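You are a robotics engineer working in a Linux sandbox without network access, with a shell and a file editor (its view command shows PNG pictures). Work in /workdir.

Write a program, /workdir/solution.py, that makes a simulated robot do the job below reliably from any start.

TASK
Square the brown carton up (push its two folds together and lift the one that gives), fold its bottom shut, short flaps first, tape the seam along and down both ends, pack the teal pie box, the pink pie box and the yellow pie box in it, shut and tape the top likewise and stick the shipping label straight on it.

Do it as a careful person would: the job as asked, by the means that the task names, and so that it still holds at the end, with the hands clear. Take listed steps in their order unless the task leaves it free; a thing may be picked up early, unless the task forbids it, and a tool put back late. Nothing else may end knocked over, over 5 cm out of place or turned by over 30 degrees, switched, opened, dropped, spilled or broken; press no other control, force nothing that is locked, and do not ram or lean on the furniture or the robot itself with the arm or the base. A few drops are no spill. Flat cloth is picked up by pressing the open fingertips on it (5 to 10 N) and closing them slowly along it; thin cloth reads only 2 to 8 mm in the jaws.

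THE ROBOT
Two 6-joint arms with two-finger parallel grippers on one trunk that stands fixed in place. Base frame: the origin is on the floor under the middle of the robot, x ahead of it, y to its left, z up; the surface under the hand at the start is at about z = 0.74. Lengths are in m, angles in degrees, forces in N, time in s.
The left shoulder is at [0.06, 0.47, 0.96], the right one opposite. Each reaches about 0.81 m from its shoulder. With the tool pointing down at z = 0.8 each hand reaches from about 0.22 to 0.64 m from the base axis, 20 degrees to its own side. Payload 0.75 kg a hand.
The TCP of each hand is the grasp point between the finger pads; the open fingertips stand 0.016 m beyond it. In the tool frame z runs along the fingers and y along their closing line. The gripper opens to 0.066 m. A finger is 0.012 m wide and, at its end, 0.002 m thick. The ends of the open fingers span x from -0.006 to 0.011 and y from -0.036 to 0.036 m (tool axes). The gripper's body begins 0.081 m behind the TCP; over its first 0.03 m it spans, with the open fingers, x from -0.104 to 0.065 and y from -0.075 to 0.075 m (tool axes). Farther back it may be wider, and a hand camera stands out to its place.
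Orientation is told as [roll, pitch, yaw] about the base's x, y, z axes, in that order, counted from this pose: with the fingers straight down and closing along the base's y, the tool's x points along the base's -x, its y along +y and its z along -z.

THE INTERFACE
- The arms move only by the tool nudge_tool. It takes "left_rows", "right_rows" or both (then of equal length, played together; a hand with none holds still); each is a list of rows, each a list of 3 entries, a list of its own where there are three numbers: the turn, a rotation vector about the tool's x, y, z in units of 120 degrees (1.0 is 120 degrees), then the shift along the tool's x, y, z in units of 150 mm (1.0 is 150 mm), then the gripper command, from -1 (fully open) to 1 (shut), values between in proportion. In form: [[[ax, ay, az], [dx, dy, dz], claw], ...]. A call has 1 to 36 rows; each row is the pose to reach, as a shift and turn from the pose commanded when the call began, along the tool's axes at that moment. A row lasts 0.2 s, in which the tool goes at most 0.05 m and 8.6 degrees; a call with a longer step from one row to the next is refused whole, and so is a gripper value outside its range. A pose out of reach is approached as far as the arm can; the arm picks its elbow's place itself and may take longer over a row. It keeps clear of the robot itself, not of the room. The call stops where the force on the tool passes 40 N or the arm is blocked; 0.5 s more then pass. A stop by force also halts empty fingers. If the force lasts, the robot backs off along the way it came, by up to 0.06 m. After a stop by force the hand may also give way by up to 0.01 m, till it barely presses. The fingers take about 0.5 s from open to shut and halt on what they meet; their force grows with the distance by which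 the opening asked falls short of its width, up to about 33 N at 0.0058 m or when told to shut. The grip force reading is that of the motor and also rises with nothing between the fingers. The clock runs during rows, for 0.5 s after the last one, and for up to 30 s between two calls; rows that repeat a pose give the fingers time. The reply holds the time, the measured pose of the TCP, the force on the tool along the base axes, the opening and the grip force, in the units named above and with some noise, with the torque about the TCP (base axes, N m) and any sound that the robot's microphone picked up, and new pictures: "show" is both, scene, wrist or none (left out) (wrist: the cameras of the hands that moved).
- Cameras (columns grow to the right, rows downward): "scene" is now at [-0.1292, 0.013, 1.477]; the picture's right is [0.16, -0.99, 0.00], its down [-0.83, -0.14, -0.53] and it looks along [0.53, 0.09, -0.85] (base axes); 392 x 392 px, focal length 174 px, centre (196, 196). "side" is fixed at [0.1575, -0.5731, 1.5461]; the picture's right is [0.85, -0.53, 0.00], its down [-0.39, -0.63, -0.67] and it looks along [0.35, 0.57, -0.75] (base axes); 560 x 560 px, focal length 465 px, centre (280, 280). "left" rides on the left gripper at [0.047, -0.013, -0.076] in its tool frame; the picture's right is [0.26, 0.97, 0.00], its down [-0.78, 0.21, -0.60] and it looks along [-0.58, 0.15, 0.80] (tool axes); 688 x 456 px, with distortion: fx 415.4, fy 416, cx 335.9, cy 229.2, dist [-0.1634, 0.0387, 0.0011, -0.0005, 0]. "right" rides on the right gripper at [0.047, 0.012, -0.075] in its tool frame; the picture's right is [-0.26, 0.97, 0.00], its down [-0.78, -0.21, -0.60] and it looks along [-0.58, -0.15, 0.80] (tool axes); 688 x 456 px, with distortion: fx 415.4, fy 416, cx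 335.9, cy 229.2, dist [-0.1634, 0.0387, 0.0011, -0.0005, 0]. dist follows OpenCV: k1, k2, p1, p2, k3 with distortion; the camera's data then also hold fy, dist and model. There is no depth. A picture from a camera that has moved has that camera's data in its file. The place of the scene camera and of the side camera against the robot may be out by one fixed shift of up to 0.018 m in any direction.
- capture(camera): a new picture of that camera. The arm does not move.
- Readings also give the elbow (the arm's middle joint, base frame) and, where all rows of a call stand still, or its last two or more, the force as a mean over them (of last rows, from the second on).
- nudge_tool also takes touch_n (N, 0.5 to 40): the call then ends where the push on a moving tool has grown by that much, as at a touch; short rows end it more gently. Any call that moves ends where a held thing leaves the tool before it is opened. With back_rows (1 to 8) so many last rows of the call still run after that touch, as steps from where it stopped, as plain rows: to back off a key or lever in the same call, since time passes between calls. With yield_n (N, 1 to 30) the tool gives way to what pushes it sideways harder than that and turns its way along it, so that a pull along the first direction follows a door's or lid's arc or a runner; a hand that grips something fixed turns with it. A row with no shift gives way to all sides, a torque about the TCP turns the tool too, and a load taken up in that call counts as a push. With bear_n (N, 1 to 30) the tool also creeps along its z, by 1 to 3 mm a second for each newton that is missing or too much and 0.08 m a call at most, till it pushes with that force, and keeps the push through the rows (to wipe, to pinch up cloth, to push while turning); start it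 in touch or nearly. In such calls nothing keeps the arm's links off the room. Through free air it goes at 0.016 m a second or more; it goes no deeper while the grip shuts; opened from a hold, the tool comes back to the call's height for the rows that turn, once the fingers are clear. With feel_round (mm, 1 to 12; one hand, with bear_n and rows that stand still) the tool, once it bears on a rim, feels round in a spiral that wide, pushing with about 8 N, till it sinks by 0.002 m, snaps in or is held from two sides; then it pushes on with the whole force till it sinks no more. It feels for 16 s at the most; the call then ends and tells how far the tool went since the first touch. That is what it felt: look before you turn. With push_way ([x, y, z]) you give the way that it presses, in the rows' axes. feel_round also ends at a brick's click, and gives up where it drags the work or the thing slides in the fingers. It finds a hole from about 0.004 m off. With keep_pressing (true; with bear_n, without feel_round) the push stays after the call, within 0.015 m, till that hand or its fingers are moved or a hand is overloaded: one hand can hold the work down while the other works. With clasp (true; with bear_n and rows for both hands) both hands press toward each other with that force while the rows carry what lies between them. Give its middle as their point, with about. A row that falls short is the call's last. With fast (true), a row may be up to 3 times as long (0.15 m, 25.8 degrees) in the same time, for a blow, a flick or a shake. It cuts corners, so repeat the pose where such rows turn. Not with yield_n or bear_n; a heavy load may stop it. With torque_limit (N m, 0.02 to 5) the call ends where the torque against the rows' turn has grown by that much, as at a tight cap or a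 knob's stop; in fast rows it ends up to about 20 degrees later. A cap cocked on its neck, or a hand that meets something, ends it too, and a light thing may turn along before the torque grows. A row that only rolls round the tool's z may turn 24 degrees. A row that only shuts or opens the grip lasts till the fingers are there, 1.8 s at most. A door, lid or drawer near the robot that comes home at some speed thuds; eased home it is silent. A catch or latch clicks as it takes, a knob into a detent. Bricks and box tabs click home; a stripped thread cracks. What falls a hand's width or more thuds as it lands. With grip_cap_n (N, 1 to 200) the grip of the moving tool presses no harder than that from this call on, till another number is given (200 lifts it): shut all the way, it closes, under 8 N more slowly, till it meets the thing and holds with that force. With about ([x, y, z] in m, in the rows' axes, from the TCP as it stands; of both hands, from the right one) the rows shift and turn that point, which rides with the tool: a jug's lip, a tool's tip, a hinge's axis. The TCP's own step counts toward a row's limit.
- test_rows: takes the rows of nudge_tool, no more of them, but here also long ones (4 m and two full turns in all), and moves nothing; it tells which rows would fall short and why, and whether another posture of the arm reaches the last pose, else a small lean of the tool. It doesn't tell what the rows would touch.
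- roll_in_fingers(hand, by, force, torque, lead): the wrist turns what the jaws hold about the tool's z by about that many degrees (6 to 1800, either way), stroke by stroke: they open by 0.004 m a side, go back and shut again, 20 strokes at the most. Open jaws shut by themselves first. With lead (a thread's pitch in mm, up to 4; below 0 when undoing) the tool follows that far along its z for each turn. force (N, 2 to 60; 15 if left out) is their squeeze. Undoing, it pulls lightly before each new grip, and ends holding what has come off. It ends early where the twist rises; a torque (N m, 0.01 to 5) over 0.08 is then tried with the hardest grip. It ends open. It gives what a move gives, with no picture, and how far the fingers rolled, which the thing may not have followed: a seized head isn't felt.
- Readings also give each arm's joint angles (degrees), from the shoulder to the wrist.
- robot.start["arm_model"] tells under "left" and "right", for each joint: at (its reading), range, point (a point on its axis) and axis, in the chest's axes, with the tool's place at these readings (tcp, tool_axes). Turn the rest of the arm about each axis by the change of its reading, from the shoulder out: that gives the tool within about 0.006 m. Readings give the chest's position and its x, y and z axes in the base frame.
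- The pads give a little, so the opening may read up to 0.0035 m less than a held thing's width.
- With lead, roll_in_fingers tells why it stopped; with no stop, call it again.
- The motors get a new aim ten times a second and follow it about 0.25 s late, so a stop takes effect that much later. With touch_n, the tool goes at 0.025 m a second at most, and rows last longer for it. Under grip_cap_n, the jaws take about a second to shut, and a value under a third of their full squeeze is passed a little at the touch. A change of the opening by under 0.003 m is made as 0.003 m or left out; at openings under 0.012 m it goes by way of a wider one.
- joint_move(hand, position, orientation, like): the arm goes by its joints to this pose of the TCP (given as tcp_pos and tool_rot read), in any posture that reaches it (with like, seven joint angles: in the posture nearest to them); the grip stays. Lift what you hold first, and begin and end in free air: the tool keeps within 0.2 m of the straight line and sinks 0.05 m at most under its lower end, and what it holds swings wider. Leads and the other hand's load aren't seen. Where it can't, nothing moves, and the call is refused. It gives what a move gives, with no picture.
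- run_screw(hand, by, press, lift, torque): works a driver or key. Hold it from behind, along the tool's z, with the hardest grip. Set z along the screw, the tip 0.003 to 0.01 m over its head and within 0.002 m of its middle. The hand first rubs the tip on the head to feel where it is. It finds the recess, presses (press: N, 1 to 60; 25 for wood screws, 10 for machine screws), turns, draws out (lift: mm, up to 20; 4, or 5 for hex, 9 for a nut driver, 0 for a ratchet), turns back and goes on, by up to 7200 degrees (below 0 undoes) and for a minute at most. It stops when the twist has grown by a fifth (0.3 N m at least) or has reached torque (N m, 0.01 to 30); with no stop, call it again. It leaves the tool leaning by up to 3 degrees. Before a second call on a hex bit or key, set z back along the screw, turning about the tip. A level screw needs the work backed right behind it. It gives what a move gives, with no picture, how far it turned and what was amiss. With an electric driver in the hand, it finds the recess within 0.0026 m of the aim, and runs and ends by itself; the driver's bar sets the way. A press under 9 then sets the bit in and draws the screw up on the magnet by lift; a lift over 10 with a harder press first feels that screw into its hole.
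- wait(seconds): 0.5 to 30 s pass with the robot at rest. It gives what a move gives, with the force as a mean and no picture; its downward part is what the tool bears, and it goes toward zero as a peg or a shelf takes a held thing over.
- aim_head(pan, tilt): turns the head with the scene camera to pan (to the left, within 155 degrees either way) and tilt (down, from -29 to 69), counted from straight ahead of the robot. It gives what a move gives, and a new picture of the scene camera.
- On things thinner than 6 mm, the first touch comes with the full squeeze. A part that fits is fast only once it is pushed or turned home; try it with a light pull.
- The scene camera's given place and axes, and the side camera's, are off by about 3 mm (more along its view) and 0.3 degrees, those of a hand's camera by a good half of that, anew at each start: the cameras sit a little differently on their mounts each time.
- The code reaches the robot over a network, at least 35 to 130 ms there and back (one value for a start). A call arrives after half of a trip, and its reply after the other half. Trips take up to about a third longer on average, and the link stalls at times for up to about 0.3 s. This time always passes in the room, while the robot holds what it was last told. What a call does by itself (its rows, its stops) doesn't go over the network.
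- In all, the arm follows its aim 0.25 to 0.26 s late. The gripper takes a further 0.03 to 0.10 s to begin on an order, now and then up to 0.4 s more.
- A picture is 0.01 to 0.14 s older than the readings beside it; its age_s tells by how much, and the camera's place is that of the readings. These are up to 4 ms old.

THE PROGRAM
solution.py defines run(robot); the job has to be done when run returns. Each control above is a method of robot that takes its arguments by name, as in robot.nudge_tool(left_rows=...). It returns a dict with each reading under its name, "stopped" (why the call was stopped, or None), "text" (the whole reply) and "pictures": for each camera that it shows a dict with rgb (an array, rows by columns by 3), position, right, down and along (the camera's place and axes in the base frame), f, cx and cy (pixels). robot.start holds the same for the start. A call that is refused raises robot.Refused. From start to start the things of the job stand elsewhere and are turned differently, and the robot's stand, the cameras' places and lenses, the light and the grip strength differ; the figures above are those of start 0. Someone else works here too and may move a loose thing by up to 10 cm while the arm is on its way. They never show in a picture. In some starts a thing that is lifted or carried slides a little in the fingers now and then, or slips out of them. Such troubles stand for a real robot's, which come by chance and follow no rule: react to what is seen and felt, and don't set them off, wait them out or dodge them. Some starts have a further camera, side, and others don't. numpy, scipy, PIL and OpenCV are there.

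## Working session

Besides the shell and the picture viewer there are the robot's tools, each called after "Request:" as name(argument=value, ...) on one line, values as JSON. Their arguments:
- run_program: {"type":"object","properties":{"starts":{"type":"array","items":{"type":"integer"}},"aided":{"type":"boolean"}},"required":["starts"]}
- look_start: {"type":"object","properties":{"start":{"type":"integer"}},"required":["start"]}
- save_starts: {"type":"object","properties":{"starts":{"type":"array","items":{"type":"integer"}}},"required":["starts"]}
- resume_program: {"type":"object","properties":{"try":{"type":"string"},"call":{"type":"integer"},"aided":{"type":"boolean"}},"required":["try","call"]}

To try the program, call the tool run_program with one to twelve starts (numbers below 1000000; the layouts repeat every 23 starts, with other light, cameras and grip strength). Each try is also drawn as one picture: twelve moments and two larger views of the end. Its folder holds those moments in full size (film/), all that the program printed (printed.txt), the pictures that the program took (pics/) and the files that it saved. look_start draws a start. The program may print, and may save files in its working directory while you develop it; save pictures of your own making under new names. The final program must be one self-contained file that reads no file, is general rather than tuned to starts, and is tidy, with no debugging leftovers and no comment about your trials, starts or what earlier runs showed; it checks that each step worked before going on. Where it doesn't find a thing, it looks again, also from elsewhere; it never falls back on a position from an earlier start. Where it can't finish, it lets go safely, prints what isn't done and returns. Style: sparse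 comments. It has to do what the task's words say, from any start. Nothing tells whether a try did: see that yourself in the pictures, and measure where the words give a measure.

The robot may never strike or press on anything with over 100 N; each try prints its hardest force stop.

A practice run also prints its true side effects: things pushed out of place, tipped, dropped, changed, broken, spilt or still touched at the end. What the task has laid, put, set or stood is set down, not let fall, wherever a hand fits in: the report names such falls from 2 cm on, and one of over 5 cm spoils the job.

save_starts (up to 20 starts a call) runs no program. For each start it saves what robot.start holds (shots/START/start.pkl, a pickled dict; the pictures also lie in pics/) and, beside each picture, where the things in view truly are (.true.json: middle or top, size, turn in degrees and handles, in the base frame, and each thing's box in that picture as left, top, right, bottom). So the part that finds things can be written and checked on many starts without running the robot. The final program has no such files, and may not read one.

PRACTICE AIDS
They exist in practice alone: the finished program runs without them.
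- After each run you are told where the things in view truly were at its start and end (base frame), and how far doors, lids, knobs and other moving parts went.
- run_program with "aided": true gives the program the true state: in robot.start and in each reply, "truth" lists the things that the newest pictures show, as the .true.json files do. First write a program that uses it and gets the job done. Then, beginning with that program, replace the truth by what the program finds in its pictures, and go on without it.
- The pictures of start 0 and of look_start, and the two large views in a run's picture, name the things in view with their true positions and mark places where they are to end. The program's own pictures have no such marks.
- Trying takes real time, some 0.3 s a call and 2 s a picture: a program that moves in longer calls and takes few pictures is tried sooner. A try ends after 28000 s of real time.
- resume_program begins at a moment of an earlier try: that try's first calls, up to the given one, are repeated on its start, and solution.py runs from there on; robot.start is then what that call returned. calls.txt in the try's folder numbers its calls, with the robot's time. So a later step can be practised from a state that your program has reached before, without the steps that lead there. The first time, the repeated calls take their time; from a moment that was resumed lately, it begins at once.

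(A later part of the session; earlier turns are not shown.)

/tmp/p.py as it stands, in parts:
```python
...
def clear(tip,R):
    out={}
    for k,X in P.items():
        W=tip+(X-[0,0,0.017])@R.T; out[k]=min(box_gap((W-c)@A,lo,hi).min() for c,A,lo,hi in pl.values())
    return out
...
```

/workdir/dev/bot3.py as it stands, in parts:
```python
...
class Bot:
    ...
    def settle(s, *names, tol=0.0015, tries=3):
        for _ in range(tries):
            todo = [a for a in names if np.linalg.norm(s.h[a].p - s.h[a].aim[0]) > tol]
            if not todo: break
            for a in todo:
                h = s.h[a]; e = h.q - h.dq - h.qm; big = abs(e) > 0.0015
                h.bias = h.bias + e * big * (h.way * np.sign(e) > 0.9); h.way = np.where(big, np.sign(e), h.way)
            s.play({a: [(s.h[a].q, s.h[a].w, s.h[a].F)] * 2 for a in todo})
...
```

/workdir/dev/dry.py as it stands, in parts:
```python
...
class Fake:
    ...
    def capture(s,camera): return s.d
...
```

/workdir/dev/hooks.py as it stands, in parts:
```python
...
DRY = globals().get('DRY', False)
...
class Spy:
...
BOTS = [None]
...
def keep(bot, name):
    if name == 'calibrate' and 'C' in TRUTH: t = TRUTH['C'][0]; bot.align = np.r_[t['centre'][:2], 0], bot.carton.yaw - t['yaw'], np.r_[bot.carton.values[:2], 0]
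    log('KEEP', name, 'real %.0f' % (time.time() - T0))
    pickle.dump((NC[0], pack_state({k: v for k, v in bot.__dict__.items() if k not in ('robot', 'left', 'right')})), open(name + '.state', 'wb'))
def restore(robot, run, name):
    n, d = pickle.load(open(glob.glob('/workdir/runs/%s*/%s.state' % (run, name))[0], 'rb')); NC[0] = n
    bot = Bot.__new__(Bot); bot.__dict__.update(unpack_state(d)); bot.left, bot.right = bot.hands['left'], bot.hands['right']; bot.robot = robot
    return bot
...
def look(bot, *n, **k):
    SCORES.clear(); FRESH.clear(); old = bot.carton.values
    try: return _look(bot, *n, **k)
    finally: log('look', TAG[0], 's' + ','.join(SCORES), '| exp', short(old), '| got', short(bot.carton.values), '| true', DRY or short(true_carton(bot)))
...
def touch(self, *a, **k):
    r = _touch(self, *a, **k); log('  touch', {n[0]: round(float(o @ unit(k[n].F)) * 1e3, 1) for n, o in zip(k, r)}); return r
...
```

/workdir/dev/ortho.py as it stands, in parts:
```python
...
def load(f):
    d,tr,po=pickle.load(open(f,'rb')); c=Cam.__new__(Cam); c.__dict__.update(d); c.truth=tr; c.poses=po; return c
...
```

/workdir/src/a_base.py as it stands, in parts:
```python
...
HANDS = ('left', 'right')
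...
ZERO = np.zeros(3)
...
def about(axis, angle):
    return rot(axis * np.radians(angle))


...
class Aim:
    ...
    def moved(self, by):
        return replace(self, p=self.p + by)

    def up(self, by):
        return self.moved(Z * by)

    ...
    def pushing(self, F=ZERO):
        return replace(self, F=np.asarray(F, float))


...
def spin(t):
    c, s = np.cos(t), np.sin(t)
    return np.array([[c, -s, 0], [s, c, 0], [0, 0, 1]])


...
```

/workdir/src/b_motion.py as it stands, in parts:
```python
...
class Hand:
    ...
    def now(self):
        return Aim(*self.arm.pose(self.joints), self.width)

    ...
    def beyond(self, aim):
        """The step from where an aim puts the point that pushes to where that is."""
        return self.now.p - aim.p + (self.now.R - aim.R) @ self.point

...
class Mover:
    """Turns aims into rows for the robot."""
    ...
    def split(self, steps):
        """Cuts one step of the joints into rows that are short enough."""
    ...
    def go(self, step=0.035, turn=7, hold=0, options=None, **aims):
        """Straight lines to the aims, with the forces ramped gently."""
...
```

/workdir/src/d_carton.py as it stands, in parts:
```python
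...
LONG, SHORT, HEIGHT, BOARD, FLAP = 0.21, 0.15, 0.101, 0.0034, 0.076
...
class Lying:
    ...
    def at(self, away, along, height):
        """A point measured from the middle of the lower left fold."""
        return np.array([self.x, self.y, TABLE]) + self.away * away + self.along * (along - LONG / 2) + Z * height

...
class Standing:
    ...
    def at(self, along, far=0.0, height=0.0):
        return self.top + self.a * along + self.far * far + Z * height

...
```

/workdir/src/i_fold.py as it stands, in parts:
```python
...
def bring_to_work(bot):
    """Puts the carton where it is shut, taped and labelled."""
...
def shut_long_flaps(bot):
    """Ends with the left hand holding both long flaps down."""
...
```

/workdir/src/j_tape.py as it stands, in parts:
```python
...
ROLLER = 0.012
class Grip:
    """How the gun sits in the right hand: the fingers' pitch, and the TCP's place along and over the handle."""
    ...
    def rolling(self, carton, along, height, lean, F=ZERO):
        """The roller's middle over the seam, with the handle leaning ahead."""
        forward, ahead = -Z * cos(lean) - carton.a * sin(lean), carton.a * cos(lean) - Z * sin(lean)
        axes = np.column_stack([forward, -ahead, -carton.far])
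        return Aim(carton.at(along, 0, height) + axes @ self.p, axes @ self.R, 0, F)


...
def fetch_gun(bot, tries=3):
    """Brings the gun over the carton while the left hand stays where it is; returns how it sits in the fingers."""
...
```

```bash
cd /workdir && cat dev/st.py; cat b.sh; cat src/m_main.py; sed -n '/^class Standing/,/^def /p' src/d_carton.py; grep -n -B1 -A22 "^def shifted" src/*.py; grep -n -A6 "^def spin" src/*.py
```

```text
def things(b,cams=('side',)):
    T={}
    for c in cams:
        b.cap(c); T.update({t['name'].replace('brown carton', '').strip(): t for t in b.last.get('truth', [])})
    return T
def straddle(W,A,th,w=None):
    t=np.radians(th); w=w or float(np.interp(th,[30,90],[0.036,0.06]))
    D=(w/2-0.0035/np.cos(t/2))/np.tan(t/2)
    R=A@lean(90-th/2,90,sg=1)
    return dict(p=W(0,0.21+0.15*np.cos(t),0.0035+0.15*np.sin(t))+R[:,2]*(D-0.017),R=R,w=w)
def frame(c,yaw):
    e,n=hd(yaw),hd(yaw+90); o=np.r_[c[:2],0.74]-0.105*e
    return (lambda x,s,h: o+n*x+e*s+Z*h), rz(np.radians(yaw+90))
def tp(b,tag,a='left'):
    h=b.h[a]; log(tag,'tip',((h.p+h.R[:,2]*0.017)*1000).round(1),'F',h.force.round())
def crack(b,c,yaw,top=105):
    W,A=frame(c,yaw); RL=A@lean(48,-3,sg=-1); RR=A@lean(45,90,sg=1); w=0.06; X=-0.065; S=0.125
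    b.jmove('left',tip(W(-0.125,S,0.10),RL)['p'],RL); b.jmove('right',tip(W(X,0.375,0.08),RR,-w/2)['p'],RR)
    b.go(left=tip(W(-0.133,S,0.025),RL,w=0), right=tip(W(X,0.375,0.025),RR,-w/2,w=w))
    b.go(left=tip(W(-0.133,S,0.007),RL), right=tip(W(X,0.375,0.002),RR,-w/2),step=0.006,hold=1); tp(b,'a'); b.settle('left',tol=0.001); tp(b,'a')
    for x in (-0.129,-0.125,-0.121):
        b.go(left=tip(W(x,S,0.007),RL),step=0.002,hold=1); tp(b,'b'); b.settle('left',tries=1)
    b.go(left=tip(W(-0.12,S,0.004),RL,F=A@[1,0,-8]),step=0.002,hold=1); tp(b,'press')
    b.go(right=tip(W(X,0.352,0.002),RR,-w/2),step=0.004)
    def P(a):
        r=np.interp(a,[0,30],[0.142,0.132]); a=np.radians(a)
        return tip(W(X,0.21+r*np.cos(a)+0.0035*np.sin(a),0.0035+r*np.sin(a)-0.0035*np.cos(a)),RR,-w/2,w=w)
    b.play({'right':[row(P(t)) for t in np.r_[np.linspace(1,top,21),np.linspace(top-5,38,10)]]}); tp(b,'held')
    b.go(right=dict(by=A@[0,-0.05,0.0]),left=dict(F=O3,by=A@[-0.005,0,0.008])); b.go(left=dict(by=A@[-0.01,0.03,0.08]))
def square(b,c,yaw,th,shift,top=152):
    W,A=frame(c,yaw); RL=A@lean(25,-90,True,1); t=np.radians(th); s0=0.014/np.tan(t)-0.005
    b.go(right=dict(by=A@[0.065,-shift,0.07]),left=dict(by=[0,0.05,0.08]))
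    b.jgo(left=tip(W(0,-0.015,0.09),RL,w=0.06)); b.go(left=tip(W(0,-0.012,0.014),RL,x=-0.004),step=0.02)
    RL=A@lean(50,-90,True,1)
    b.go(left=tip(W(0,s0+shift,0.016),RL,x=-0.004),step=0.012); b.show('shift',['left'],q=True)
    T=things(b); ang(b); c,yaw=T['']['centre'],T['']['yaw']; W,A=frame(c,yaw)
    s=straddle(W,A,th); b.go(right=dict(s,p=s['p']-s['R'][:,2]*0.05,w=0.06)); b.go(right=s,step=0.01)
    ts=np.linspace(th,92,12); rr=[straddle(W,A,t) for t in ts]
    b.play({'right':[row(d,1.5*d['R'][:,2]) for d in rr],'left':[row(tip(W(0,0.014/np.tan(np.radians(t))-0.004,0.016),RL,x=-0.004,w=0.06)) for t in ts]}); b.show('92'); b.cap('side'); ang(b)
    b.go(right=dict(F=[0,0,-4])); b.go(left=dict(by=A@[0,0.04,0.03])); b.go(left=dict(by=A@[-0.1,0.12,0.12])); ang(b)
    b.play({'right':[row(straddle(W,A,t),Z*-np.interp(t,[92,130],[4,1.5])) for t in np.linspace(92,top,13)]}); b.show('top',['right']); b.cap('side'); ang(b)
    b.play({'right':[row(straddle(W,A,t),Z*-np.interp(t,[92,130],[0,1])) for t in np.linspace(top,88,13)]}); ang(b)
    b.go(right=dict(by=A@[0,-0.04,0.04],F=O3)); b.cap('side'); ang(b)
def pose(b,cams=('side','scene'),dry=None):
    if DRY: return dry
    T=things(b,cams); g=lambda k: np.array(T[k]['centre'])
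    # model positions in the carton frame, with shear
    th=np.radians(np.mean([T[k]['now'] for k in('left wall','right wall') if k in T] or [180-T['back wall']['now']])); e=np.array([-np.cos(th),np.sin(th),0])
    M={'':-0.0765*e,'back wall':0.0765*e,'left wall':np.array([0.1067,0,0]),'right wall':np.array([-0.1067,0,0])}
    A,B=[],[]
    for k,m in M.items():
        if k in T: A.append(m); B.append(g(k))
        for end,sg in (('top',1),('bottom',-1)):
            f=(k.split()[0] if k else 'front')+' %s flap'%end
            if f in T:
                an=np.radians(T[f]['now']); n=unit(m*[0,1,0]) if k in('','back wall') else np.sign(m[0])*np.array([np.sin(th),np.cos(th),0])
                h=0.0505 if k in('','back wall') else 0.0465
                A.append(m+Z*sg*(h+0.038*np.cos(an))-n*0.038*np.sin(an)); B.append(g(f))
    A,B=np.array(A),np.array(B); r,res=Rot.align_vectors(B-B.mean(0),A-A.mean(0)); R=r.as_matrix(); c=B.mean(0)-R@A.mean(0)
    log('   pose',c,'a',R[:,0].round(2),'c',R[:,2].round(2),'th',np.degrees(th).round(),'res',round(res,4),' '.join('%s=%.0f'%(''.join(w[0] for w in k.split()),t['now']) for k,t in sorted(T.items()) if 'flap' in k and abs(t['now'])>2.5))
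    return c,R,np.degrees(th)
def clasp_tool(c,R,sg,al,gap=0,F=0,up=1,off=O3):
    N=sg*R[:,0]; al=np.radians(al); z=-(N*np.cos(al)+R[:,1]*np.sin(al)); x=-up*R[:,1]; x=unit(x-z*(x@z))
    T=np.column_stack([x,np.cross(z,x),z]); reach=max(-(T@[u,0,0.017])@N for u in(-0.004,0.006))
    return dict(p=c+R@off+N*(0.1085+gap+reach)+(T[:,2]*0.017-N*(N@T[:,2])*0.017)*-1,R=T,w=0.064,F=-N*F)
def carry(b,keys,F=3.5,up=1,off=O3):
    P={'left':[],'right':[]}
    for (c0,R0_,a0),(c1,R1,a1) in zip(keys,keys[1:]):
        w=rv(R1@R0_.T); n=int(max(np.linalg.norm(c1-c0)/0.015,np.degrees(np.linalg.norm(w))/4,np.abs(np.subtract(a1,a0)).max()/5))+1
        for k in np.arange(1,n+1)/n:
            for i,(h,sg) in enumerate((('left',1),('right',-1))):
                P[h].append(row(d:=clasp_tool(c0+(c1-c0)*k,ex(w*k)@R0_,sg,a0[i]+(a1[i]-a0[i])*k,0,F,up,off)))
    return b.play(P)
def both(c,R,al,**k): return dict(left=clasp_tool(c,R,1,al[0],**k),right=clasp_tool(c,R,-1,al[1],**k))
def standing(psi,inv): return np.column_stack([hd(psi),hd(psi-90 if inv else psi+90),-Z if inv else Z])
def pinch_tool(hinge,R,beta=0,deep=0.025,sg=1,w=0):
    """R: carton axes; the flap on the +b wall's bottom edge, bent outward by beta."""
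    z=ex(R[:,0]*np.radians(beta))@R[:,2]; T=axes(z,sg*np.cross(z,R[:,0]))
    return dict(p=hinge-z*(0.076-deep),R=T,w=w)
def path(keys,f,step=0.02,turn=5):
    out=[]
    for k0,k1 in zip(keys,keys[1:]):
        k0,k1=np.array(k0,float),np.array(k1,float); a,c=f(*k0),f(*k1)
        n=int(max(np.linalg.norm(a['p']-c['p'])/step,np.degrees(np.linalg.norm(rv(a['R'].T@c['R'])))/turn))+1
        out+=[f(*(k0+(k1-k0)*k)) for k in np.arange(1,n+1)/n]
    return out
def tumble(b,c,R,th,c2,psi,sg,lam=16):
    hinge=c+R@[-0.075*np.cos(np.radians(th)),0.0767,-0.0505]+R[:,0]*0.075*np.cos(np.radians(th)); y0=np.degrees(np.arctan2(R[1,0],R[0,0])); R2=standing(psi,True); h2=c2+R2@[0,0.0767,-0.0505]
    def f(x,y,z,yaw,phi):
        d=pinch_tool(np.array([x,y,z]),ex(hd(yaw)*np.radians(phi))@np.column_stack([hd(yaw),Z,hd(yaw-90)]),sg=sg,deep=0.02)
        z=d['R'][:,2]; d['R']=axes(z+hd(yaw)*np.tan(np.radians(lam)),d['R'][:,1]); return d
    up=lambda t: 0.757+0.156*np.cos(np.radians(t))+0.177*np.sin(np.radians(t))
    K=[(*hinge,y0,0),(*hinge+Z*0.02,y0,0)]+[(*(hinge+(h2-hinge)*(t/90)**2)[:2],up(t),y0+(psi-y0)*t/90,t) for t in range(15,91,15)]
    K2=[K[-1],(*h2[:2],0.927,psi,92),(*h2[:2],0.917,psi,90)]
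    P,P2=path(K,f),path(K2,f); d=f(*K[0]); z=d['R'][:,2]
    b.jmove('right',d['p']-z*0.07+Z*0.08,d['R'],then=P+P2); b.go(right=dict(p=d['p']-z*0.06,w=0.04)); b.go(right=dict(p=d['p']),step=0.015); b.go(right=dict(w=0),hold=3); b.show('pinch',['right'],q=True); pose(b,('side',))
    b.R.load=0.8; b.play({'right':[row(d) for d in P]}); b.show('hang',['right'],q=True); pose(b,('side',))
    b.play({'right':[row(d) for d in P2]}); b.R.load=0; b.show('down',['right'],q=True)
def sflap(o,psi,sg,th,r,L,side=0,gap=0,F=0,flip=1,off=0):
    """Closed tips on the outside of the short flap at the sg end."""
    a=sg*hd(psi); t=np.radians(th); d=-a*np.sin(t)+Z*np.cos(t); n=a*np.cos(t)+Z*np.sin(t)
    R=lean(L,psi+(180 if sg>0 else 0),False,flip); hx=unit(R[:,0]*[1,1,0]); R=ex(np.cross(Z,hx)*np.radians(side))@R
    return tip(o+a*0.105-Z*0.004+d*r+n*(0.0034+0.002+gap)+hx*off,R,w=0,F=-n*F)
def lflap(o,psi,sg,th,r,L,gap=0,F=0,w=0.04,s=0,az=0):
    a=sg*hd(psi-90); t=np.radians(th); d=-a*np.sin(t)+Z*np.cos(t); n=a*np.cos(t)+Z*np.sin(t)
    R=lean(L,psi-90+az+(180 if sg>0 else 0),True,1)
    return tip(o+hd(psi)*s+a*0.075+d*r+n*(0.0034+0.003+gap),R,w=w,F=-n*F)
def top_of(b,dry,inv):
    c,R,th=pose(b,dry=dry); assert abs(R[2,2])>0.99; psi=np.degrees(np.arctan2(R[1,0],R[0,0]))%180
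    return c+Z*0.0505,psi,th
def hold_tool(o,psi,sg,s,lam,flip,w=0,deep=0.02,up=0):
    """Pinch on the long flap at the sg side (+1: hd(psi-90)); lam leans the tool toward +a."""
    R=axes(-Z-hd(psi)*np.tan(np.radians(lam)),flip*hd(psi-90))
    return dict(p=o+hd(psi)*s+sg*hd(psi-90)*0.0767+Z*(0.076-deep+up),R=R,w=w)
def world(o,psi,*ang): globals()['WORLD']=(o,psi,ang) if o is not None else None
def twist(o,psi,sg,th,lam=55,flip=1,w=0,back=0,F=0,s=0.085,r=0.055):
    """Pinch on the left end of the long flap at the sg side (+1: far), folded by th."""
    a=hd(psi); n=sg*hd(psi-90); t=np.radians(th); l=np.radians(lam); d=Z*np.cos(t)-n*np.sin(t); m=n*np.cos(t)+Z*np.sin(t)
    R=axes(-d*np.cos(l)-a*np.sin(l),flip*sg*m)
    return dict(p=o+n*0.075+a*s+d*r+m*0.0017-R[:,2]*back,R=R,w=w,F=-Z*F)
def lay(o,psi,h,ln=46.5,roll=20,s=0.055,off=0.015,F=0):
    R=ex(-hd(psi)*np.radians(roll))@lean(ln,psi,False,1)
    return tip(o+hd(psi)*s+hd(psi-90)*off+Z*h,R,x=0.006,w=0,F=-Z*F)
def press(o,psi,sg,th,r,s,lam=35,w=0,F=0,gap=0,flip=1,side=0):
    """Tips on the outside of the long flap at the sg side; the tool leans toward +a, the jaws open across the seam."""
    a=hd(psi); n=sg*hd(psi-90); t=np.radians(th); d=Z*np.cos(t)-n*np.sin(t); m=n*np.cos(t)+Z*np.sin(t)
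    R=ex(a*np.radians(side))@lean(lam,psi+180,True,flip)
    return tip(o+n*0.075+a*s+d*r+m*(0.0034+0.003+gap),R,w=w,F=-Z*F)
def gunR(psi, phi):
    M = hd(psi); f = np.radians(phi)
    u = -Z * np.cos(f) - M * np.sin(f); v = -Z * np.sin(f) + M * np.cos(f)
    return np.column_stack([u, -v, np.cross(Z, M)])
def gun_grip(o,yaw,L,roll,u=-0.19,back=0,w=0.045):
    G=rz(np.radians(yaw)); R=G@rx(np.radians(roll))@rpy(0,-L,0)@rz(np.pi)
    return dict(p=np.array(o)+G@[u,0.033,-0.002]-R[:,2]*back,R=R,w=w)
def rpress(o,psi,th,off,s,w=0,F=0,lam=25):
    """Tips from above at the height of the edge of a long flap folded by th."""
    return tip(o+hd(psi)*s+hd(psi-90)*off+Z*(0.0034+0.002+(0.075-abs(off)-w/2)/np.tan(np.radians(th))),lean(lam,psi,True,RF),w=w,F=-Z*F)
RF=1
def gun_truth(b,cams=('right',)):
    if DRY: return np.array([0.6415,-0.52,0.773]),0
    t=things(b,cams)['red tape gun']; log('gun',t['centre'],t['yaw'],t['tilt'],t['handles'])
    return np.array(t['centre'])+rz(np.radians(t['yaw']))@[0.1425,-0.05,0],t['yaw']
def sweep(o,psi,th,s=0.05,w=0.034,lam=45,F=0,gap=0,up=0):
    """The near finger's tip on the outside of the near long flap; the far finger ends on the far flap."""
    n=hd(psi+90); t=np.radians(th); d=Z*np.cos(t)-n*np.sin(t); m=n*np.cos(t)+Z*np.sin(t); R=lean(lam,psi+180,True,-1)
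    return tip(o+n*(0.075-w/2)+hd(psi)*s+d*(0.075-w/2)+m*(0.0034+gap)+Z*(0.004+up),R,w=w,F=-m*F)
def gun_in_hand(b,cams=('side',)):
    h=b.R
    if DRY: return rpy(0,-60,0)@rz(np.pi),np.array([-0.19,0.033,-0.002])
    t=things(b,cams)['red tape gun']; c,k=np.array(t['centre']),np.array(t['handles'][0]); w=-h.R[:,1]; u=unit(c-k-w*((c-k)@w)); G=np.column_stack([u,w,np.cross(u,w)]); o=c+G@[0.1425,-0.05,0]
    GR,GP=G.T@h.R,G.T@(h.p-o); log('inhand','roller',o.round(4),'GP',GP.round(4),'pitch',np.degrees(np.arcsin(GR[0,2])).round(1),'wchk',round((c-k)@w,4),t['yaw'],t['tilt'])
    return GR,GP
def gun_seen(b):
    if DRY: return np.array([0.6415,-0.52,0.773]),0
    c=b.cap('right','gun'); log([t['name'] for t in b.last.get('truth',[])]); f=c.rgb.astype(float); m=((f[...,0]>1.9*f[...,1])&(f[...,1]<1.25*f[...,2])&(f[...,0]>45)).astype(np.uint8)
    m=cv2.morphologyEx(m,cv2.MORPH_CLOSE,np.ones((5,5),np.uint8)); C=sorted(cv2.findContours(m,cv2.RETR_EXTERNAL,cv2.CHAIN_APPROX_NONE)[0],key=cv2.contourArea)[::-1][:2]
    hub=cv2.minAreaRect((c.on(C[0][:,0],0.799)[:,:2]*1000).astype(np.float32)); han=cv2.minAreaRect((c.on(C[1][:,0],0.780)[:,:2]*1000).astype(np.float32)); log('hub',np.round(hub[:2],1),'handle',np.round(han[:2],1),round(han[2],1))
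    p,k=np.array(hub[0])/1000,np.array(han[0])/1000; yaw=np.degrees(np.arctan2(*(p-k)[::-1]))-12.2; o=np.r_[k,0.773]+rz(np.radians(yaw))@[0.2295,-0.033,0]; log('gun',o,yaw)
    return o,yaw
GR,GP=rpy(0,-62.1,0)@rz(np.pi),np.array([-0.2087,0.0337,0.0107])
def roller(b,o,psi,tag):
    h=b.R; G=h.R@GR.T; d=h.p-G@GP-o; log(tag,'c%d'%b.n,'s,off,h',(np.array([d@hd(psi),d@hd(psi-90),d[2]])*1000).round(1),'phi',np.degrees(np.arctan2(-G[:,0]@hd(psi),-G[2,0])).round(1),'F',np.round([h.force@hd(psi),h.force@hd(psi-90),h.force[2]]),'L',b.L.force.round())
def rolled(o,psi,s,h,f,Fs=0,Fd=0):
    G=gunR(psi,f); return dict(p=o+hd(psi)*s+Z*h+G@GP,R=G@GR,w=0,F=hd(psi)*Fs-Z*Fd)
def inhand(b,tag):
    if DRY: return GR,GP
    h=b.R; T=things(b)
    if 'red tape gun' not in T: T=things(b,('scene',))
    if 'red tape gun' not in T: log(tag,'no gun'); return GR,GP
    t=T['red tape gun']; c,k=np.array(t['centre']),np.array(t['handles'][0]); w=-h.R[:,1]; u=unit(c-k-w*((c-k)@w)); G=np.column_stack([u,w,np.cross(u,w)]); o=c+G@[0.1425,-0.05,0]
    A,B=G.T@h.R,G.T@(h.p-o); log(tag,'c%d'%b.n,'GP',(B*1000).round(1),'pitch',np.degrees(np.arctan2(A[0,2],-A[2,2])).round(1),'wchk',round((c-k)@w*1000,1),'tilt',t['tilt'],'w',h.width)
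    return A,B
def steady(o,psi,s=0.02,off=0.058,lam=55,up=0,F=0,flip=1,w=0.05):
    return tip(o+hd(psi)*s+hd(psi-90)*off+Z*(0.007+up),lean(lam,psi+90,True,flip),w=w,F=-Z*F)
def track(t):
    """Roller centre (s, h), normal and tangent at arc length t from the middle of the seam."""
    sg=1 if t>=0 else -1; e=abs(t)-0.1084; a=np.clip(e/0.012,0,np.pi/2); n=np.array([sg*np.sin(a),np.cos(a)])
    return np.array([sg*min(abs(t),0.1084),0.0034-max(0,e-0.006*np.pi)])+0.012*n,n,np.array([n[1],-n[0]])
TS=np.arange(-0.22,0.22,0.001); TP=np.array([track(t)[0] for t in TS])
def where(b,o,psi):
    h=b.R; d=h.p-h.R@GR.T@GP-o; v=np.array([d@hd(psi),d[2]]); t=TS[np.argmin(np.linalg.norm(TP-v,axis=1))]
    return t,(v-track(t)[0])@track(t)[1],d@hd(psi-90)
def roll(b,o,psi,t0,t1,phi,Fn,Ft=4,step=0.025,each=None):
    h=b.R; h.at=GR.T@-GP; V=lambda v: hd(psi)*v[0]+Z*v[1]; Fl=0; t=t0
    def K(t,Ft,Fl):
        c,n,g=track(t); d=rolled(o,psi,*c,phi(t)); d['F']=-V(n)*Fn(t)+V(g)*Ft+hd(psi-90)*Fl; return row(d)
    for _ in range(30):
        tn=min(t+(step if abs(abs(t+0.005)-0.115)>0.03 else step/2),t1)
        b.play({'right':[K(x,Ft,Fl) for x in np.linspace(t,tn,5)[1:]]}); t=tn
        m,gap,off=where(b,o,psi); e=h.excess(); c,n,g=track(t)
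        log('roll c%d t %.0f m %.0f gap %.1f off %.1f Ft %.1f Fl %.1f ex n,t,l'%(b.n,t*1e3,m*1e3,gap*1e3,off*1e3,Ft,Fl),np.round([-e@V(n),e@V(g),e@hd(psi-90)],1),heard(b),h.width)
        Ft=np.clip(Ft+0.7*e@V(g),0,12); Fl=np.clip(Fl+0.5*e@hd(psi-90),-3,3)
        assert -0.022<gap<0.012 or DRY
        if t>=t1 and (m>t1-0.006 or DRY): break
    return Ft
def heard(b): return ''.join(l[7:] for l in b.last['text'].split('\n') if l.startswith('heard'))
def wall_tool(c,psi,sg,phi,al,flip,w,gap=0,F=0):
    """Tips on the long wall at the sg side (+1: far) of a carton that is turned by phi about that wall's normal."""
    N=sg*hd(psi-90); A=ex(hd(psi-90)*np.radians(phi)); al=np.radians(al); R=axes(-N*np.cos(al)-A@Z*np.sin(al),flip*A@hd(psi))
    x=-0.004 if R[:,0]@N>0 else 0.006; x*=min(1,abs(al)/0.15)
    return tip(c+N*(0.0784+gap),R,x=x,w=w,F=-N*F)
def flip_pose(x,y,z,psi,phi,al,gap=0,F=0):
    c=np.array([x,y,z]); N=hd(psi-90); R=lean(55,275,True,1)
    return dict(left=tip(c+N*(0.0784+0.002+gap),R,x=-0.004,w=0,F=-N*F),right=wall_tool(c,psi,-1,phi,al,-1,0.06,gap,F))
def path2(keys,f,step=0.02,turn=5):
    out={'left':[],'right':[]}
    for k0,k1 in zip(keys,keys[1:]):
        k0,k1=np.array(k0,float),np.array(k1,float); a,c=f(*k0),f(*k1)
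        n=int(max(max(np.linalg.norm(a[h]['p']-c[h]['p'])/step,np.degrees(np.linalg.norm(rv(a[h]['R'].T@c[h]['R'])))/turn) for h in a))+1
        for k in np.arange(1,n+1)/n:
            for h,d in f(*(k0+(k1-k0)*k)).items(): out[h].append(d)
    return {h:v for h,v in out.items() if v}
def trace(h,P):
    best=None
    for n4 in (-1.5,0,1.5):
        for n5 in (-1,1):
            for n6 in (-2,0,2):
                q=np.array([0,0,0,n4,n5,n6]); Q=[]; M=9
                for d in P: q,m=h.arm.ik(d['p'],d['R'],q); Q.append(q); M=min(M,m,abs(q[4]))
                if best is None or M>best[0]: best=(M,np.degrees(Q))
    return best
def vee(x,y,z,az,phi,al,gap=0,F=0,fl=1,fr=1):
    """Both open grippers round opposite upright edges; az is the line from the right hand to the left one."""
    c=np.array([x,y,z]); A=ex(hd(az)*np.radians(phi)); al=np.radians(al); out={}
    for h,sg,f in (('left',1,fl),('right',-1,fr)):
        N=sg*hd(az); R=axes(-N*np.cos(al)-A@Z*np.sin(al),f*A@hd(az+90)); x_=(-0.004 if R[:,0]@N>0 else 0.006)*min(1,abs(al)/0.15)
        out[h]=tip(c+N*(0.105+gap),R,x=x_,w=0.066,F=-N*F)
    return out
def pie_tool(c,az,lam=7,tilt=0,deep=0.015,w=0.066,up=0,along=0):
    """c: pie centre; az: its long axis, toward the camera; tilt turns it about that axis."""
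    A=ex(hd(az)*np.radians(tilt)); R=A@lean(lam,az+180,True,1)
    if R[:,0]@hd(az)<0: R=R@rz(np.pi)
    return tip(np.array(c)+A@(Z*(0.018-deep)+hd(az)*along)+Z*up,R,w=w)
def pies(b,cams=('scene',)):
    if DRY: return [(np.array([0.43,y,0.762]),0) for y in (0.125,0.205,0.285)]
    out=[]
    for c in cams:
        b.cap(c); out=[(np.array(t['centre']),t['yaw'],t['tilt']) for t in b.last['truth'] if t['name']=='pie box']; log('   pies',[(p.round(3).tolist(),y,t) for p,y,t in out])
    return [o[:2] for o in out]
def aimcam(b,name,at,dirn,dist,up):
    p,R=cam_pose(name,at,dirn,dist,up); return dict(p=p,R=R)
#!/bin/sh
# b.sh MAIN [dry starts...] : dev build
cd /workdir; m=$1; shift; cat src/*.py dev/hooks.py dev/m2.py $m > solution.py; python3 -m py_compile solution.py && [ -n "$1" ] && python3 dev/dry2.py "$@" 2>&1 | tail -60; true
# ---------------------------------------------------------------- the job

def retreat(bot):
    for _ in range(3):
        if bot.lay_gun_back and holds_gun(bot):
            with suppress(Trouble):
                bot.lay_gun_back(bot)
    for name in HANDS:
        bot.release(name)


def attempt(bot, steps, tries=5):
    """Runs the steps, which skip what is already done; after trouble it looks afresh and starts over."""
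    for count in range(tries):
        try:
            if count and bot.gun is not None:
                look(bot, *HANDS)
            if bot.lay_gun_back:
                recover_gun(bot)
            for step in steps:
                step(bot)
            return True
        except (Trouble, ValueError, IndexError, cv2.error) as trouble:
            print('Trouble: %s.' % trouble)
            retreat(bot)
    return False


def phases():
    return {'find the things': [calibrate, find_things],
            'square the carton up, shut and tape its bottom':
                [square_up, turn_over, fold_bottom_shorts, bring_to_work, shut_and_tape],
            'stand the carton on its bottom': [turn_back],
            'pack the pie boxes': [pack_pies],
            'shut and tape the top': [ready_top, fold_top_shorts, bring_to_work, shut_and_tape],
            'stick the label on': [bring_to_work, stick_label]}


def work(bot, undone):
    for what, steps in list(undone.items()):
        if not attempt(bot, steps):
            break
        del undone[what]
    for name in HANDS:
        with suppress(Trouble):
            bot.travel(name, AWAY[name])
    print('Not done: %s.' % '; '.join(undone) if undone else 'The carton is packed, taped and labelled.')


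def run(robot):
    work(Bot(robot), phases())
class Standing:
    """The carton on end: the middle and heading of its upper opening, its corner's angle and its upper flaps."""

    def __init__(self, x, y, yaw, corner, *flaps, inverted):
        self.values = (x, y, yaw, corner, *flaps)
        self.x, self.y, self.yaw, self.corner, self.flaps, self.inverted = x, y, yaw, corner, flaps, inverted
        self.a, self.far = heading(yaw), heading(yaw - 90)
        self.top = np.array([x, y, TABLE + HEIGHT + (FLAP if inverted else BOARD / 2)])
        self.centre = self.at(0, 0, -HEIGHT / 2)
        self.shut = min(flaps) > 75
        self.spread = 0.02, 0.02, 6, 6 if inverted else 1, 1, 1, 1, 1

    def at(self, along, far=0.0, height=0.0):
        return self.top + self.a * along + self.far * far + Z * height

    def like(self, *values):
        return Standing(*values, *self.values[len(values):], inverted=self.inverted)

    def with_flaps(self, far=None, near=None, left=None, right=None):
        flaps = [old if new is None else new for old, new in zip(self.flaps, (far, near, left, right))]
        return self.like(*self.values[:4], *flaps)

    def facing(self, yaw):
        """The same carton, described with the heading that is nearest to yaw."""
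        same = abs(nearest(self.yaw, yaw) - yaw) <= 90
        flaps = self.flaps if same else [self.flaps[i] for i in (NEAR, FAR, RIGHT, LEFT)]
        return self.like(self.x, self.y, nearest(self.yaw, yaw, 180), self.corner, *flaps)

    def variants(self):
        return [self.with_flaps(*flaps) for flaps in
                ((0, 0, 0, 0), (0, 0, 60, 60), (40, 0, 85, 85), (48, 48, 88, 88), (90, 90, 90, 90))]

    def parts(self):
        return carton_parts(self.centre, self.a, -self.far, self.corner, self.flaps, [0 if self.inverted else 90] * 4)


def flap_axes(out, angle):
src/g_survey.py-203-
src/g_survey.py:204:def shifted(before, after, parts):
src/g_survey.py-205-    """How much better the carton's earlier picture fits somewhere else than where it was."""
src/g_survey.py-206-    pattern, votes = (evidence(view, BROWN) * (view.hidden == 0) for view in (before, after))
src/g_survey.py-207-    pattern *= grown(before.silhouette(parts), 4)
src/g_survey.py-208-    scores = cv2.matchTemplate(np.pad(votes, 30), pattern, cv2.TM_CCORR)
src/g_survey.py-209-    return (scores.max() - scores[30, 30]) / abs(pattern).sum()
src/g_survey.py-210-
src/g_survey.py-211-
src/g_survey.py-212-def still_there(bot):
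src/g_survey.py-213-    need(shifted(bot.before, bot.view('scene'), bot.carton.parts()) < 0.02, 'the carton has been moved')
src/g_survey.py-214-
src/g_survey.py-215-
src/a_base.py:137:def spin(t):
src/a_base.py-138-    c, s = np.cos(t), np.sin(t)
src/a_base.py-139-    return np.array([[c, -s, 0], [s, c, 0], [0, 0, 1]])
src/a_base.py-140-
src/a_base.py-141-
src/a_base.py-142-def bend(t):
src/a_base.py-143-    c, s = np.cos(t), np.sin(t)
```

```bash
cd /workdir && cat dev/m2.py; sed -n '/^def carton_parts/,/^def \|^class /p' src/d_carton.py; sed -n '/^def shut_long_flaps/,$p' src/i_fold.py; grep -n "still_there\|\.before" src/*.py; grep -h "shifted" runs/0[89]*/log.txt runs/1*/log.txt | awk '{print $3}' | sort -n | uniq -c | tr -s ' \n' ' '
```

```text
NAMES = 'calibrate find_things square_up turn_over fold_bottom_shorts bring_to_work shut_and_tape turn_back open_for_packing pack_pies ready_top fold_top_shorts stick_label'.split()
class Stop(BaseException): pass
LASTSTAGE = [None]; TROUBLES = [0, 99]; SKIP = [0]
def _wrap(name, f):
    def wrapped(bot):
        n = name.replace('fold_', '').replace('_and_', '_') + ('2' if len(bot.packed) == 3 and name in ('bring_to_work', 'shut_and_tape') else ''); TAG[0] = n; c = NC[0]
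        f(bot)
        if NC[0] > c: keep(bot, n)
        if n == LASTSTAGE[0]: raise Stop
    return wrapped
for _n in NAMES: globals()[_n] = _wrap(_n, globals()[_n])
_retreat = retreat
def retreat(bot):
    import sys; e = sys.exc_info()[1]
    log('TROUBLE', TAG[0], str(e)[:110], [f.lineno for f in traceback.extract_tb(e.__traceback__) if f.lineno > 1050 and f.name not in ('attempt', 'wrapped')]); TROUBLES[0] += 1
    if not DRY:
        for c in ('scene', 'side'):
            try: bot.robot.capture(camera=c)
            except Exception: pass
    if DRY or TROUBLES[0] >= TROUBLES[1]: raise Stop
    _retreat(bot)
def stages(bot, phase=0, last=None, troubles=3, skip=0):
    LASTSTAGE[0] = last; TROUBLES[1] = troubles; P = dict(list(phases().items())[phase:]); k = next(iter(P)); P[k] = P[k][skip:]
    try: work(bot, P)
    except Stop: pass
    except Exception: log(traceback.format_exc())
def carton_parts(centre, a, b, corner, upper, lower):
    """Walls and flaps. a runs along the long walls, b across; upper and lower are the flaps' angles."""
    c = np.cross(a, b)
    slant = a * cos(corner) + b * sin(corner)
    out = a * sin(corner) - b * cos(corner)
    sides = [(-slant * SHORT / 2, a, -b, LONG, 0), (slant * SHORT / 2, a, b, LONG, 0),
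             (a * LONG / 2, slant, out, SHORT, 0.004), (-a * LONG / 2, slant, -out, SHORT, 0.004)]
    parts = []
    for i, (middle, along, normal, width, short) in enumerate(sides):
        edge = HEIGHT / 2 - short
        parts.append(block(centre + middle, (along, c, normal), (-width / 2, width / 2), (-edge, edge), (0, BOARD)))
        for end, angle in ((c, upper[i]), (-c, lower[i])):
            axes = along, end * cos(angle) - normal * sin(angle), normal * cos(angle) + end * sin(angle)
            half, thick = width / 2 - 0.003, np.interp(angle, (0, 90), (0, -BOARD / 2)) + np.array([0, BOARD])
            parts.append(block(centre + middle + end * edge, axes, (-half, half), (0, FLAP), thick))
    return parts


class Lying:
def shut_long_flaps(bot):
    """Ends with the left hand holding both long flaps down."""
    carton = bot.carton
    far, near = carton.flaps[FAR], carton.flaps[NEAR]

    def twist(angle, down=0.0):
        return flap_pinch(carton, 1, angle, 0.09, 50, F=-down * Z)

    def across_shorts(height, far=0.015, down=0.0):
        R = about(-carton.a, 20) @ leaning(46.5, carton.yaw)
        return tip(carton.at(0.055, far, height), R, 0, -down * Z, x=0.006)

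    def on_far_flap(angle, down=0.0):
        edge, normal = flap_axes(carton.far, angle)
        spot = carton.at(-0.04, SHORT / 2) + edge * 0.055 + normal * (BOARD + 0.002)
        return tip(spot, leaning(25, carton.yaw - 20, True), 0, -down * Z)

    pinch(bot, 'left', twist(far), [twist(angle) for angle in range(0, 80, 10)])
    if far < 30:
        bot.travel('right', across_shorts(0.13))
        bot.go(right=across_shorts(0.05))
        bot.go(step=0.008, hold=1, right=across_shorts(-0.005, down=10))
        bot.follow(left=[twist(angle, 2) for angle in np.linspace(far, 40, 9)])
        bot.go(right=across_shorts(0.02, 0.005))
        bot.go(right=across_shorts(0.11, 0))
    bot.follow(left=[twist(angle, 3) for angle in np.linspace(max(far, 40), 62, 6)])
    bot.carton = carton.with_flaps(62, near, 88, 88)
    bot.travel('right', on_far_flap(62).up(0.04))
    sag = bot.left.beyond(bot.left.aim) * Z
    bot.go(step=0.007, hold=1, right=on_far_flap(62, 3).moved(sag))
    free = twist(62).opened(0.018).moved(sag)
    bot.go(hold=2, left=free)
    bot.go(step=0.012, hold=1, left=free.back(0.05).moved(0.016 * carton.a))
    bot.go(step=0.02, left=bot.left.aim.up(0.08))
    bot.go(step=0.004, hold=1, right=on_far_flap(90, 10))
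    need(bot.right.tip[2] < carton.top[2] + 0.017, 'the far flap did not shut')
    bot.carton = carton.with_flaps(90, near, 89, 89)
    look(bot, 'left')
    hold_flaps(bot)
    bot.withdraw(0.03, right=0.02 * Z)
    bot.go(right=bot.right.aim.moved(0.07 * Z + 0.08 * heading(carton.yaw + 130)))
    look(bot, 'right')
    need(bot.carton.shut, 'the flaps did not shut')


src/f_bot.py:30:        self.edge = self.carton = self.before = self.gun = self.gun_home = self.label = None
src/g_survey.py:79:    bot.carton, bot.edge, bot.before = Lying(*found.values[:3], 2), table_edge(after), after
src/g_survey.py:200:    bot.carton, bot.before = carton, views[0]
src/g_survey.py:212:def still_there(bot):
src/g_survey.py:213:    need(shifted(bot.before, bot.view('scene'), bot.carton.parts()) < 0.02, 'the carton has been moved')
src/h_square.py:29:        still_there(bot)
src/h_square.py:97:        still_there(bot)
src/h_square.py:134:    still_there(bot)
src/h_square.py:179:    still_there(bot)
src/i_fold.py:113:    still_there(bot)
src/i_fold.py:147:    still_there(bot)
src/j_tape.py:333:        still_there(bot)
src/k_pack.py:158:    still_there(bot)
src/k_pack.py:174:        still_there(bot)
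src/l_label.py:76:            still_there(bot)
 3 0.002 3 0.003 4 0.004 5 0.005 1 0.006 2 0.008 3 0.009 1 0.012 2 0.013 1 0.014 1 0.016 1 0.020 1 0.021 1 0.027 1 0.028 1 0.053 1 0.200 
```

```bash
cd /workdir && export OMP_NUM_THREADS=1 && cat > dev/w0.py <<'E'
HEARD = []
_call = Mover.call
def call(self, *a, **k):
    _call(self, *a, **k); HEARD.extend(w[0] for l in LAST[0]['text'].split('\n') if l.startswith('heard') for w in l[7:].split(', '))
Mover.call = call
def heard():
    s = ''.join(HEARD) or '-'; HEARD.clear(); return s
def where(bot, grip, true=True):
    C, h = bot.carton, bot.right; A = h.now.R @ grip.R.T; ro = h.now.p - A @ grip.p - C.top; E = np.array([C.a, C.far, Z])
    s = '%s %.0f,%.0f,%.0f y%.0f w%.1f' % (heard(), *(E @ ro * 1e3), np.degrees(A[:, 2] @ C.a), h.width * 1e3)
    if true and not DRY:
        bot.robot.capture(camera='right'); t = bot.robot.seen.get('red tape gun')
        if t:
            t = t[0]; al = bot.align; k = about(Z, al[1]) @ (t['handles'][0] - al[0]) + al[2]; c = t['centre']; o = h.now.p - A @ grip.p
            s += ' c%.0f,%.0f,%.0f k%.0f,%.0f,%.0f' % (*(A.T @ (c - o) * 1e3), *(A.T @ (k - o) * 1e3))
    return s
def wall_test(bot, grip, F=4.4, tw=0.07, yaw=0, lat=0, lean=-12, true=False, step=0.004):
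    carton = bot.carton; wall = LONG / 2 + BOARD + ROLLER; end = -1; out = []; heard()
    def roller(along, height, lean, F=ZERO):
        aim = grip.rolling(carton, along, height, lean, F); c = carton.at(along, 0, height); T = about(Z, yaw)
        return replace(aim, p=c + T @ (aim.p - c) + lat * carton.far, R=T @ aim.R)
    force, holding = -F * end * carton.a, bot.left.aim
    first, last = (roller(end * wall, height, lean, force) for height in (-0.054, -0.008))
    twist = spin(np.copysign(tw, np.cross(first.R[:, 2], first.R @ bot.right.point) @ force))
    first, last = (replace(aim, R=aim.R @ twist) for aim in (first, last))
    low = first.up(-0.008)
    bot.go(right=roller(-wall - 0.02, -0.01, -5))
    bot.go(step=0.015, right=low.pushing().moved((0.022 + (tw - 0.07) * 0.16) * end * carton.a))
    bot.settle('right', limit=0.03); true and out.append(where(bot, grip, true))
    bot.go(step=0.004, hold=1, right=low.pushing(0.3 * force), left=holding.pushing(holding.F - 0.5 * force))
    [inward] = bot.touch(right=low.up(-bot.right.beyond(first)[2])); out.append(where(bot, grip, true))
    bot.go(step=step, hold=2, right=last.moved(inward)); out.append(where(bot, grip, true))
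    bot.go(turn=3, hold=1, right=roller(end * (wall + 0.005), -0.008, lean), left=holding); out.append(where(bot, grip, true) if true else heard())
    bot.go(step=0.015, right=roller(-wall - 0.02, 0.03, 0)); bot.go(step=0.015, right=roller(-wall - 0.01, 0.11, 5)); out.append(heard())
    bot.go(right=roller(-wall - 0.02, 0.035, 0))
    print('F%.1f tw%.2f y%d lat%.0f l%d:' % (F, tw, yaw, lat * 1e3, lean), ' | '.join(out))
E
cat dev/w0.py > dev/w.py; cat >> dev/w.py <<'E'
def run(robot):
    bot = restore(Spy(robot), '111_start121', 'top_shorts'); TAG[0] = 'w'; BOTS[0] = bot
    look(bot, *HANDS); bring_to_work(bot); shut_long_flaps(bot); grip = fetch_gun(bot); print(grip.values)
    grip = Grip(grip.values[0], -0.193, grip.values[2]); grip.load(bot.right); bot.g = grip; keep(bot, 'G'); print('G', NC[0])
    wall_test(bot, grip, true=True)
    for k in (dict(F=3.6), dict(yaw=4), dict(yaw=-4), dict(lat=0.008), dict(lat=-0.008)): wall_test(bot, grip, **k)
E
./b.sh dev/w.py
```

```text
(no output)
```

Request:
resume_program(try="111_start121", call=570, aided=true)

```text
start 121: the program crashed; ended at 1009 s after 55 calls; force stops 0; side effects: order carton back top is still touched; order carton front top is still touched; order gun is still touched; picture: runs/112_start121/film.png
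truly, at the start (base frame, m): brown carton middle [0.451, -0.12, 0.742], turned -81.0 degrees; pie box middle [0.379, 0.225, 0.762], turned -95.0 degrees; brown carton inside top [0.407, -0.127, 0.818], turned -81.0 degrees; pie box middle [0.459, 0.218, 0.762], turned -95.0 degrees; pie box middle [0.538, 0.211, 0.762], turned -95.0 degrees; shipping label middle [0.663, 0.181, 0.815], turned -102.0 degrees; order tray middle [0.459, 0.218, 0.745], turned 175.0 degrees; brown carton left bottom flap middle [0.363, -0.103, 0.748], turned to 0.0 degrees (shut 90.0, open 0.0); brown carton front bottom flap middle [0.364, -0.134, 0.742], turned to 0.0 degrees (shut 90.0, open 0.0); brown carton left wall middle [0.447, -0.09, 0.748], turned to 2.0 degrees (shut 90.0, open 0.0); brown carton back bottom flap middle [0.387, -0.282, 0.751], turned to 0.0 degrees (shut 90.0, open 0.0); brown carton left top flap middle [0.53, -0.077, 0.748], turned to 0.0 degrees (shut 90.0, open 0.0); label feeder middle [0.689, 0.176, 0.777], turned -102.0 degrees; brown carton back wall middle [0.475, -0.268, 0.751], turned to 178.0 degrees (shut 90.0, open 0.0); brown carton front top flap middle [0.539, -0.106, 0.742], turned to 0.0 degrees (shut 90.0, open 0.0)
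truly, at the end (base frame, m): brown carton middle [0.349, -0.183, 0.792], turned 150.0 degrees; pie box middle [0.449, -0.153, 0.765], turned -123.0 degrees; brown carton inside top [0.387, -0.116, 0.748], turned 150.0 degrees; pie box middle [0.314, -0.076, 0.765], turned -117.0 degrees; pie box middle [0.384, -0.114, 0.761], turned -120.0 degrees; shipping label middle [0.663, 0.181, 0.815], turned -102.0 degrees; brown carton right top flap middle [0.325, -0.079, 0.839], turned to 90.0 degrees (shut 90.0, open 0.0); brown carton back top flap middle [0.4, -0.079, 0.843], turned to 90.3 degrees (shut 90.0, open 0.0); red tape gun middle [0.547, -0.209, 1.015], turned -127.0 degrees; brown carton front top flap middle [0.368, -0.15, 0.843], turned to 90.3 degrees (shut 90.0, open 0.0); brown carton right wall middle [0.291, -0.062, 0.792], turned to 87.4 degrees (shut 90.0, open 0.0); brown carton back wall middle [0.419, -0.046, 0.792], turned to 92.6 degrees (shut 90.0, open 0.0); brown carton left top flap middle [0.443, -0.15, 0.839], turned to 90.0 degrees (shut 90.0, open 0.0); brown carton back bottom flap middle [0.4, -0.079, 0.742], turned to 90.0 degrees (shut 90.0, open 0.0); brown carton front bottom flap middle [0.368, -0.15, 0.742], turned to 90.0 degrees (shut 90.0, open 0.0); brown carton left bottom flap middle [0.443, -0.15, 0.745], turned to 89.7 degrees (shut 90.0, open 0.0)
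truly, parts that move: brown carton left bottom flap turns from 90 (shut) to 0 (open) degrees: 0 at the start, 0 to 126 on the way, 89.7 at the end; brown carton front bottom flap turns from 90 (shut) to 0 (open) degrees: 0 at the start, -1.9 to 90.3 on the way, 90 at the end; brown carton left wall turns from 90 (shut) to 0 (open) degrees: 2 at the start, 2 to 125.1 on the way, 87.4 at the end; brown carton back bottom flap turns from 90 (shut) to 0 (open) degrees: 0 at the start, -3.1 to 90.3 on the way, 90 at the end; brown carton left top flap turns from 90 (shut) to 0 (open) degrees: 0 at the start, 0 to 125 on the way, 90 at the end; brown carton back wall turns from 90 (shut) to 0 (open) degrees: 178 at the start, 54.9 to 178 on the way, 92.6 at the end; brown carton front top flap turns from 90 (shut) to 0 (open) degrees: 0 at the start, -50.4 to 90.3 on the way, 90.3 at the end; brown carton back top flap turns from 90 (shut) to 0 (open) degrees: 0 at the start, -1.9 to 90.3 on the way, 90.3 at the end
(np.float64(53.50999121840754), np.float64(-0.18814032241447334), np.float64(-0.0031726038170415073))
Traceback (most recent call last):
  File "solution.py", line 2776, in run
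    grip = Grip(grip.values[0], -0.193, grip.values[2]); grip.load(bot.right); bot.g = grip; keep(bot, 'G'); print('G', NC[0])
                                                                                             ~~~~^^^^^^^^^^
  File "solution.py", line 2631, in keep
    pickle.dump((NC[0], pack_state({k: v for k, v in bot.__dict__.items() if k not in ('robot', 'left', 'right')})), open(name + '.state', 'wb'))
    ~~~~~~~~~~~^^^^^^^^^^^^^^^^^^^^^^^^^^^^^^^^^^^^^^^^^^^^^^^^^^^^^^^^^^^^^^^^^^^^^^^^^^^^^^^^^^^^^^^^^^^^^^^^^^^^^^^^^^^^^^^^^^^^^^^^^^^^^^^^^^
_pickle.PicklingError: Can't pickle <function return_gun at 0x7f449b1c27a0>: import of module '<run_path>' failed
```

```bash
cd /workdir && export OMP_NUM_THREADS=1 && sed -i "s/bot.g = grip; keep/bot.g = grip; bot.lay_gun_back = None; keep/" dev/w.py && ./b.sh dev/w.py
```

```text
(no output)
```

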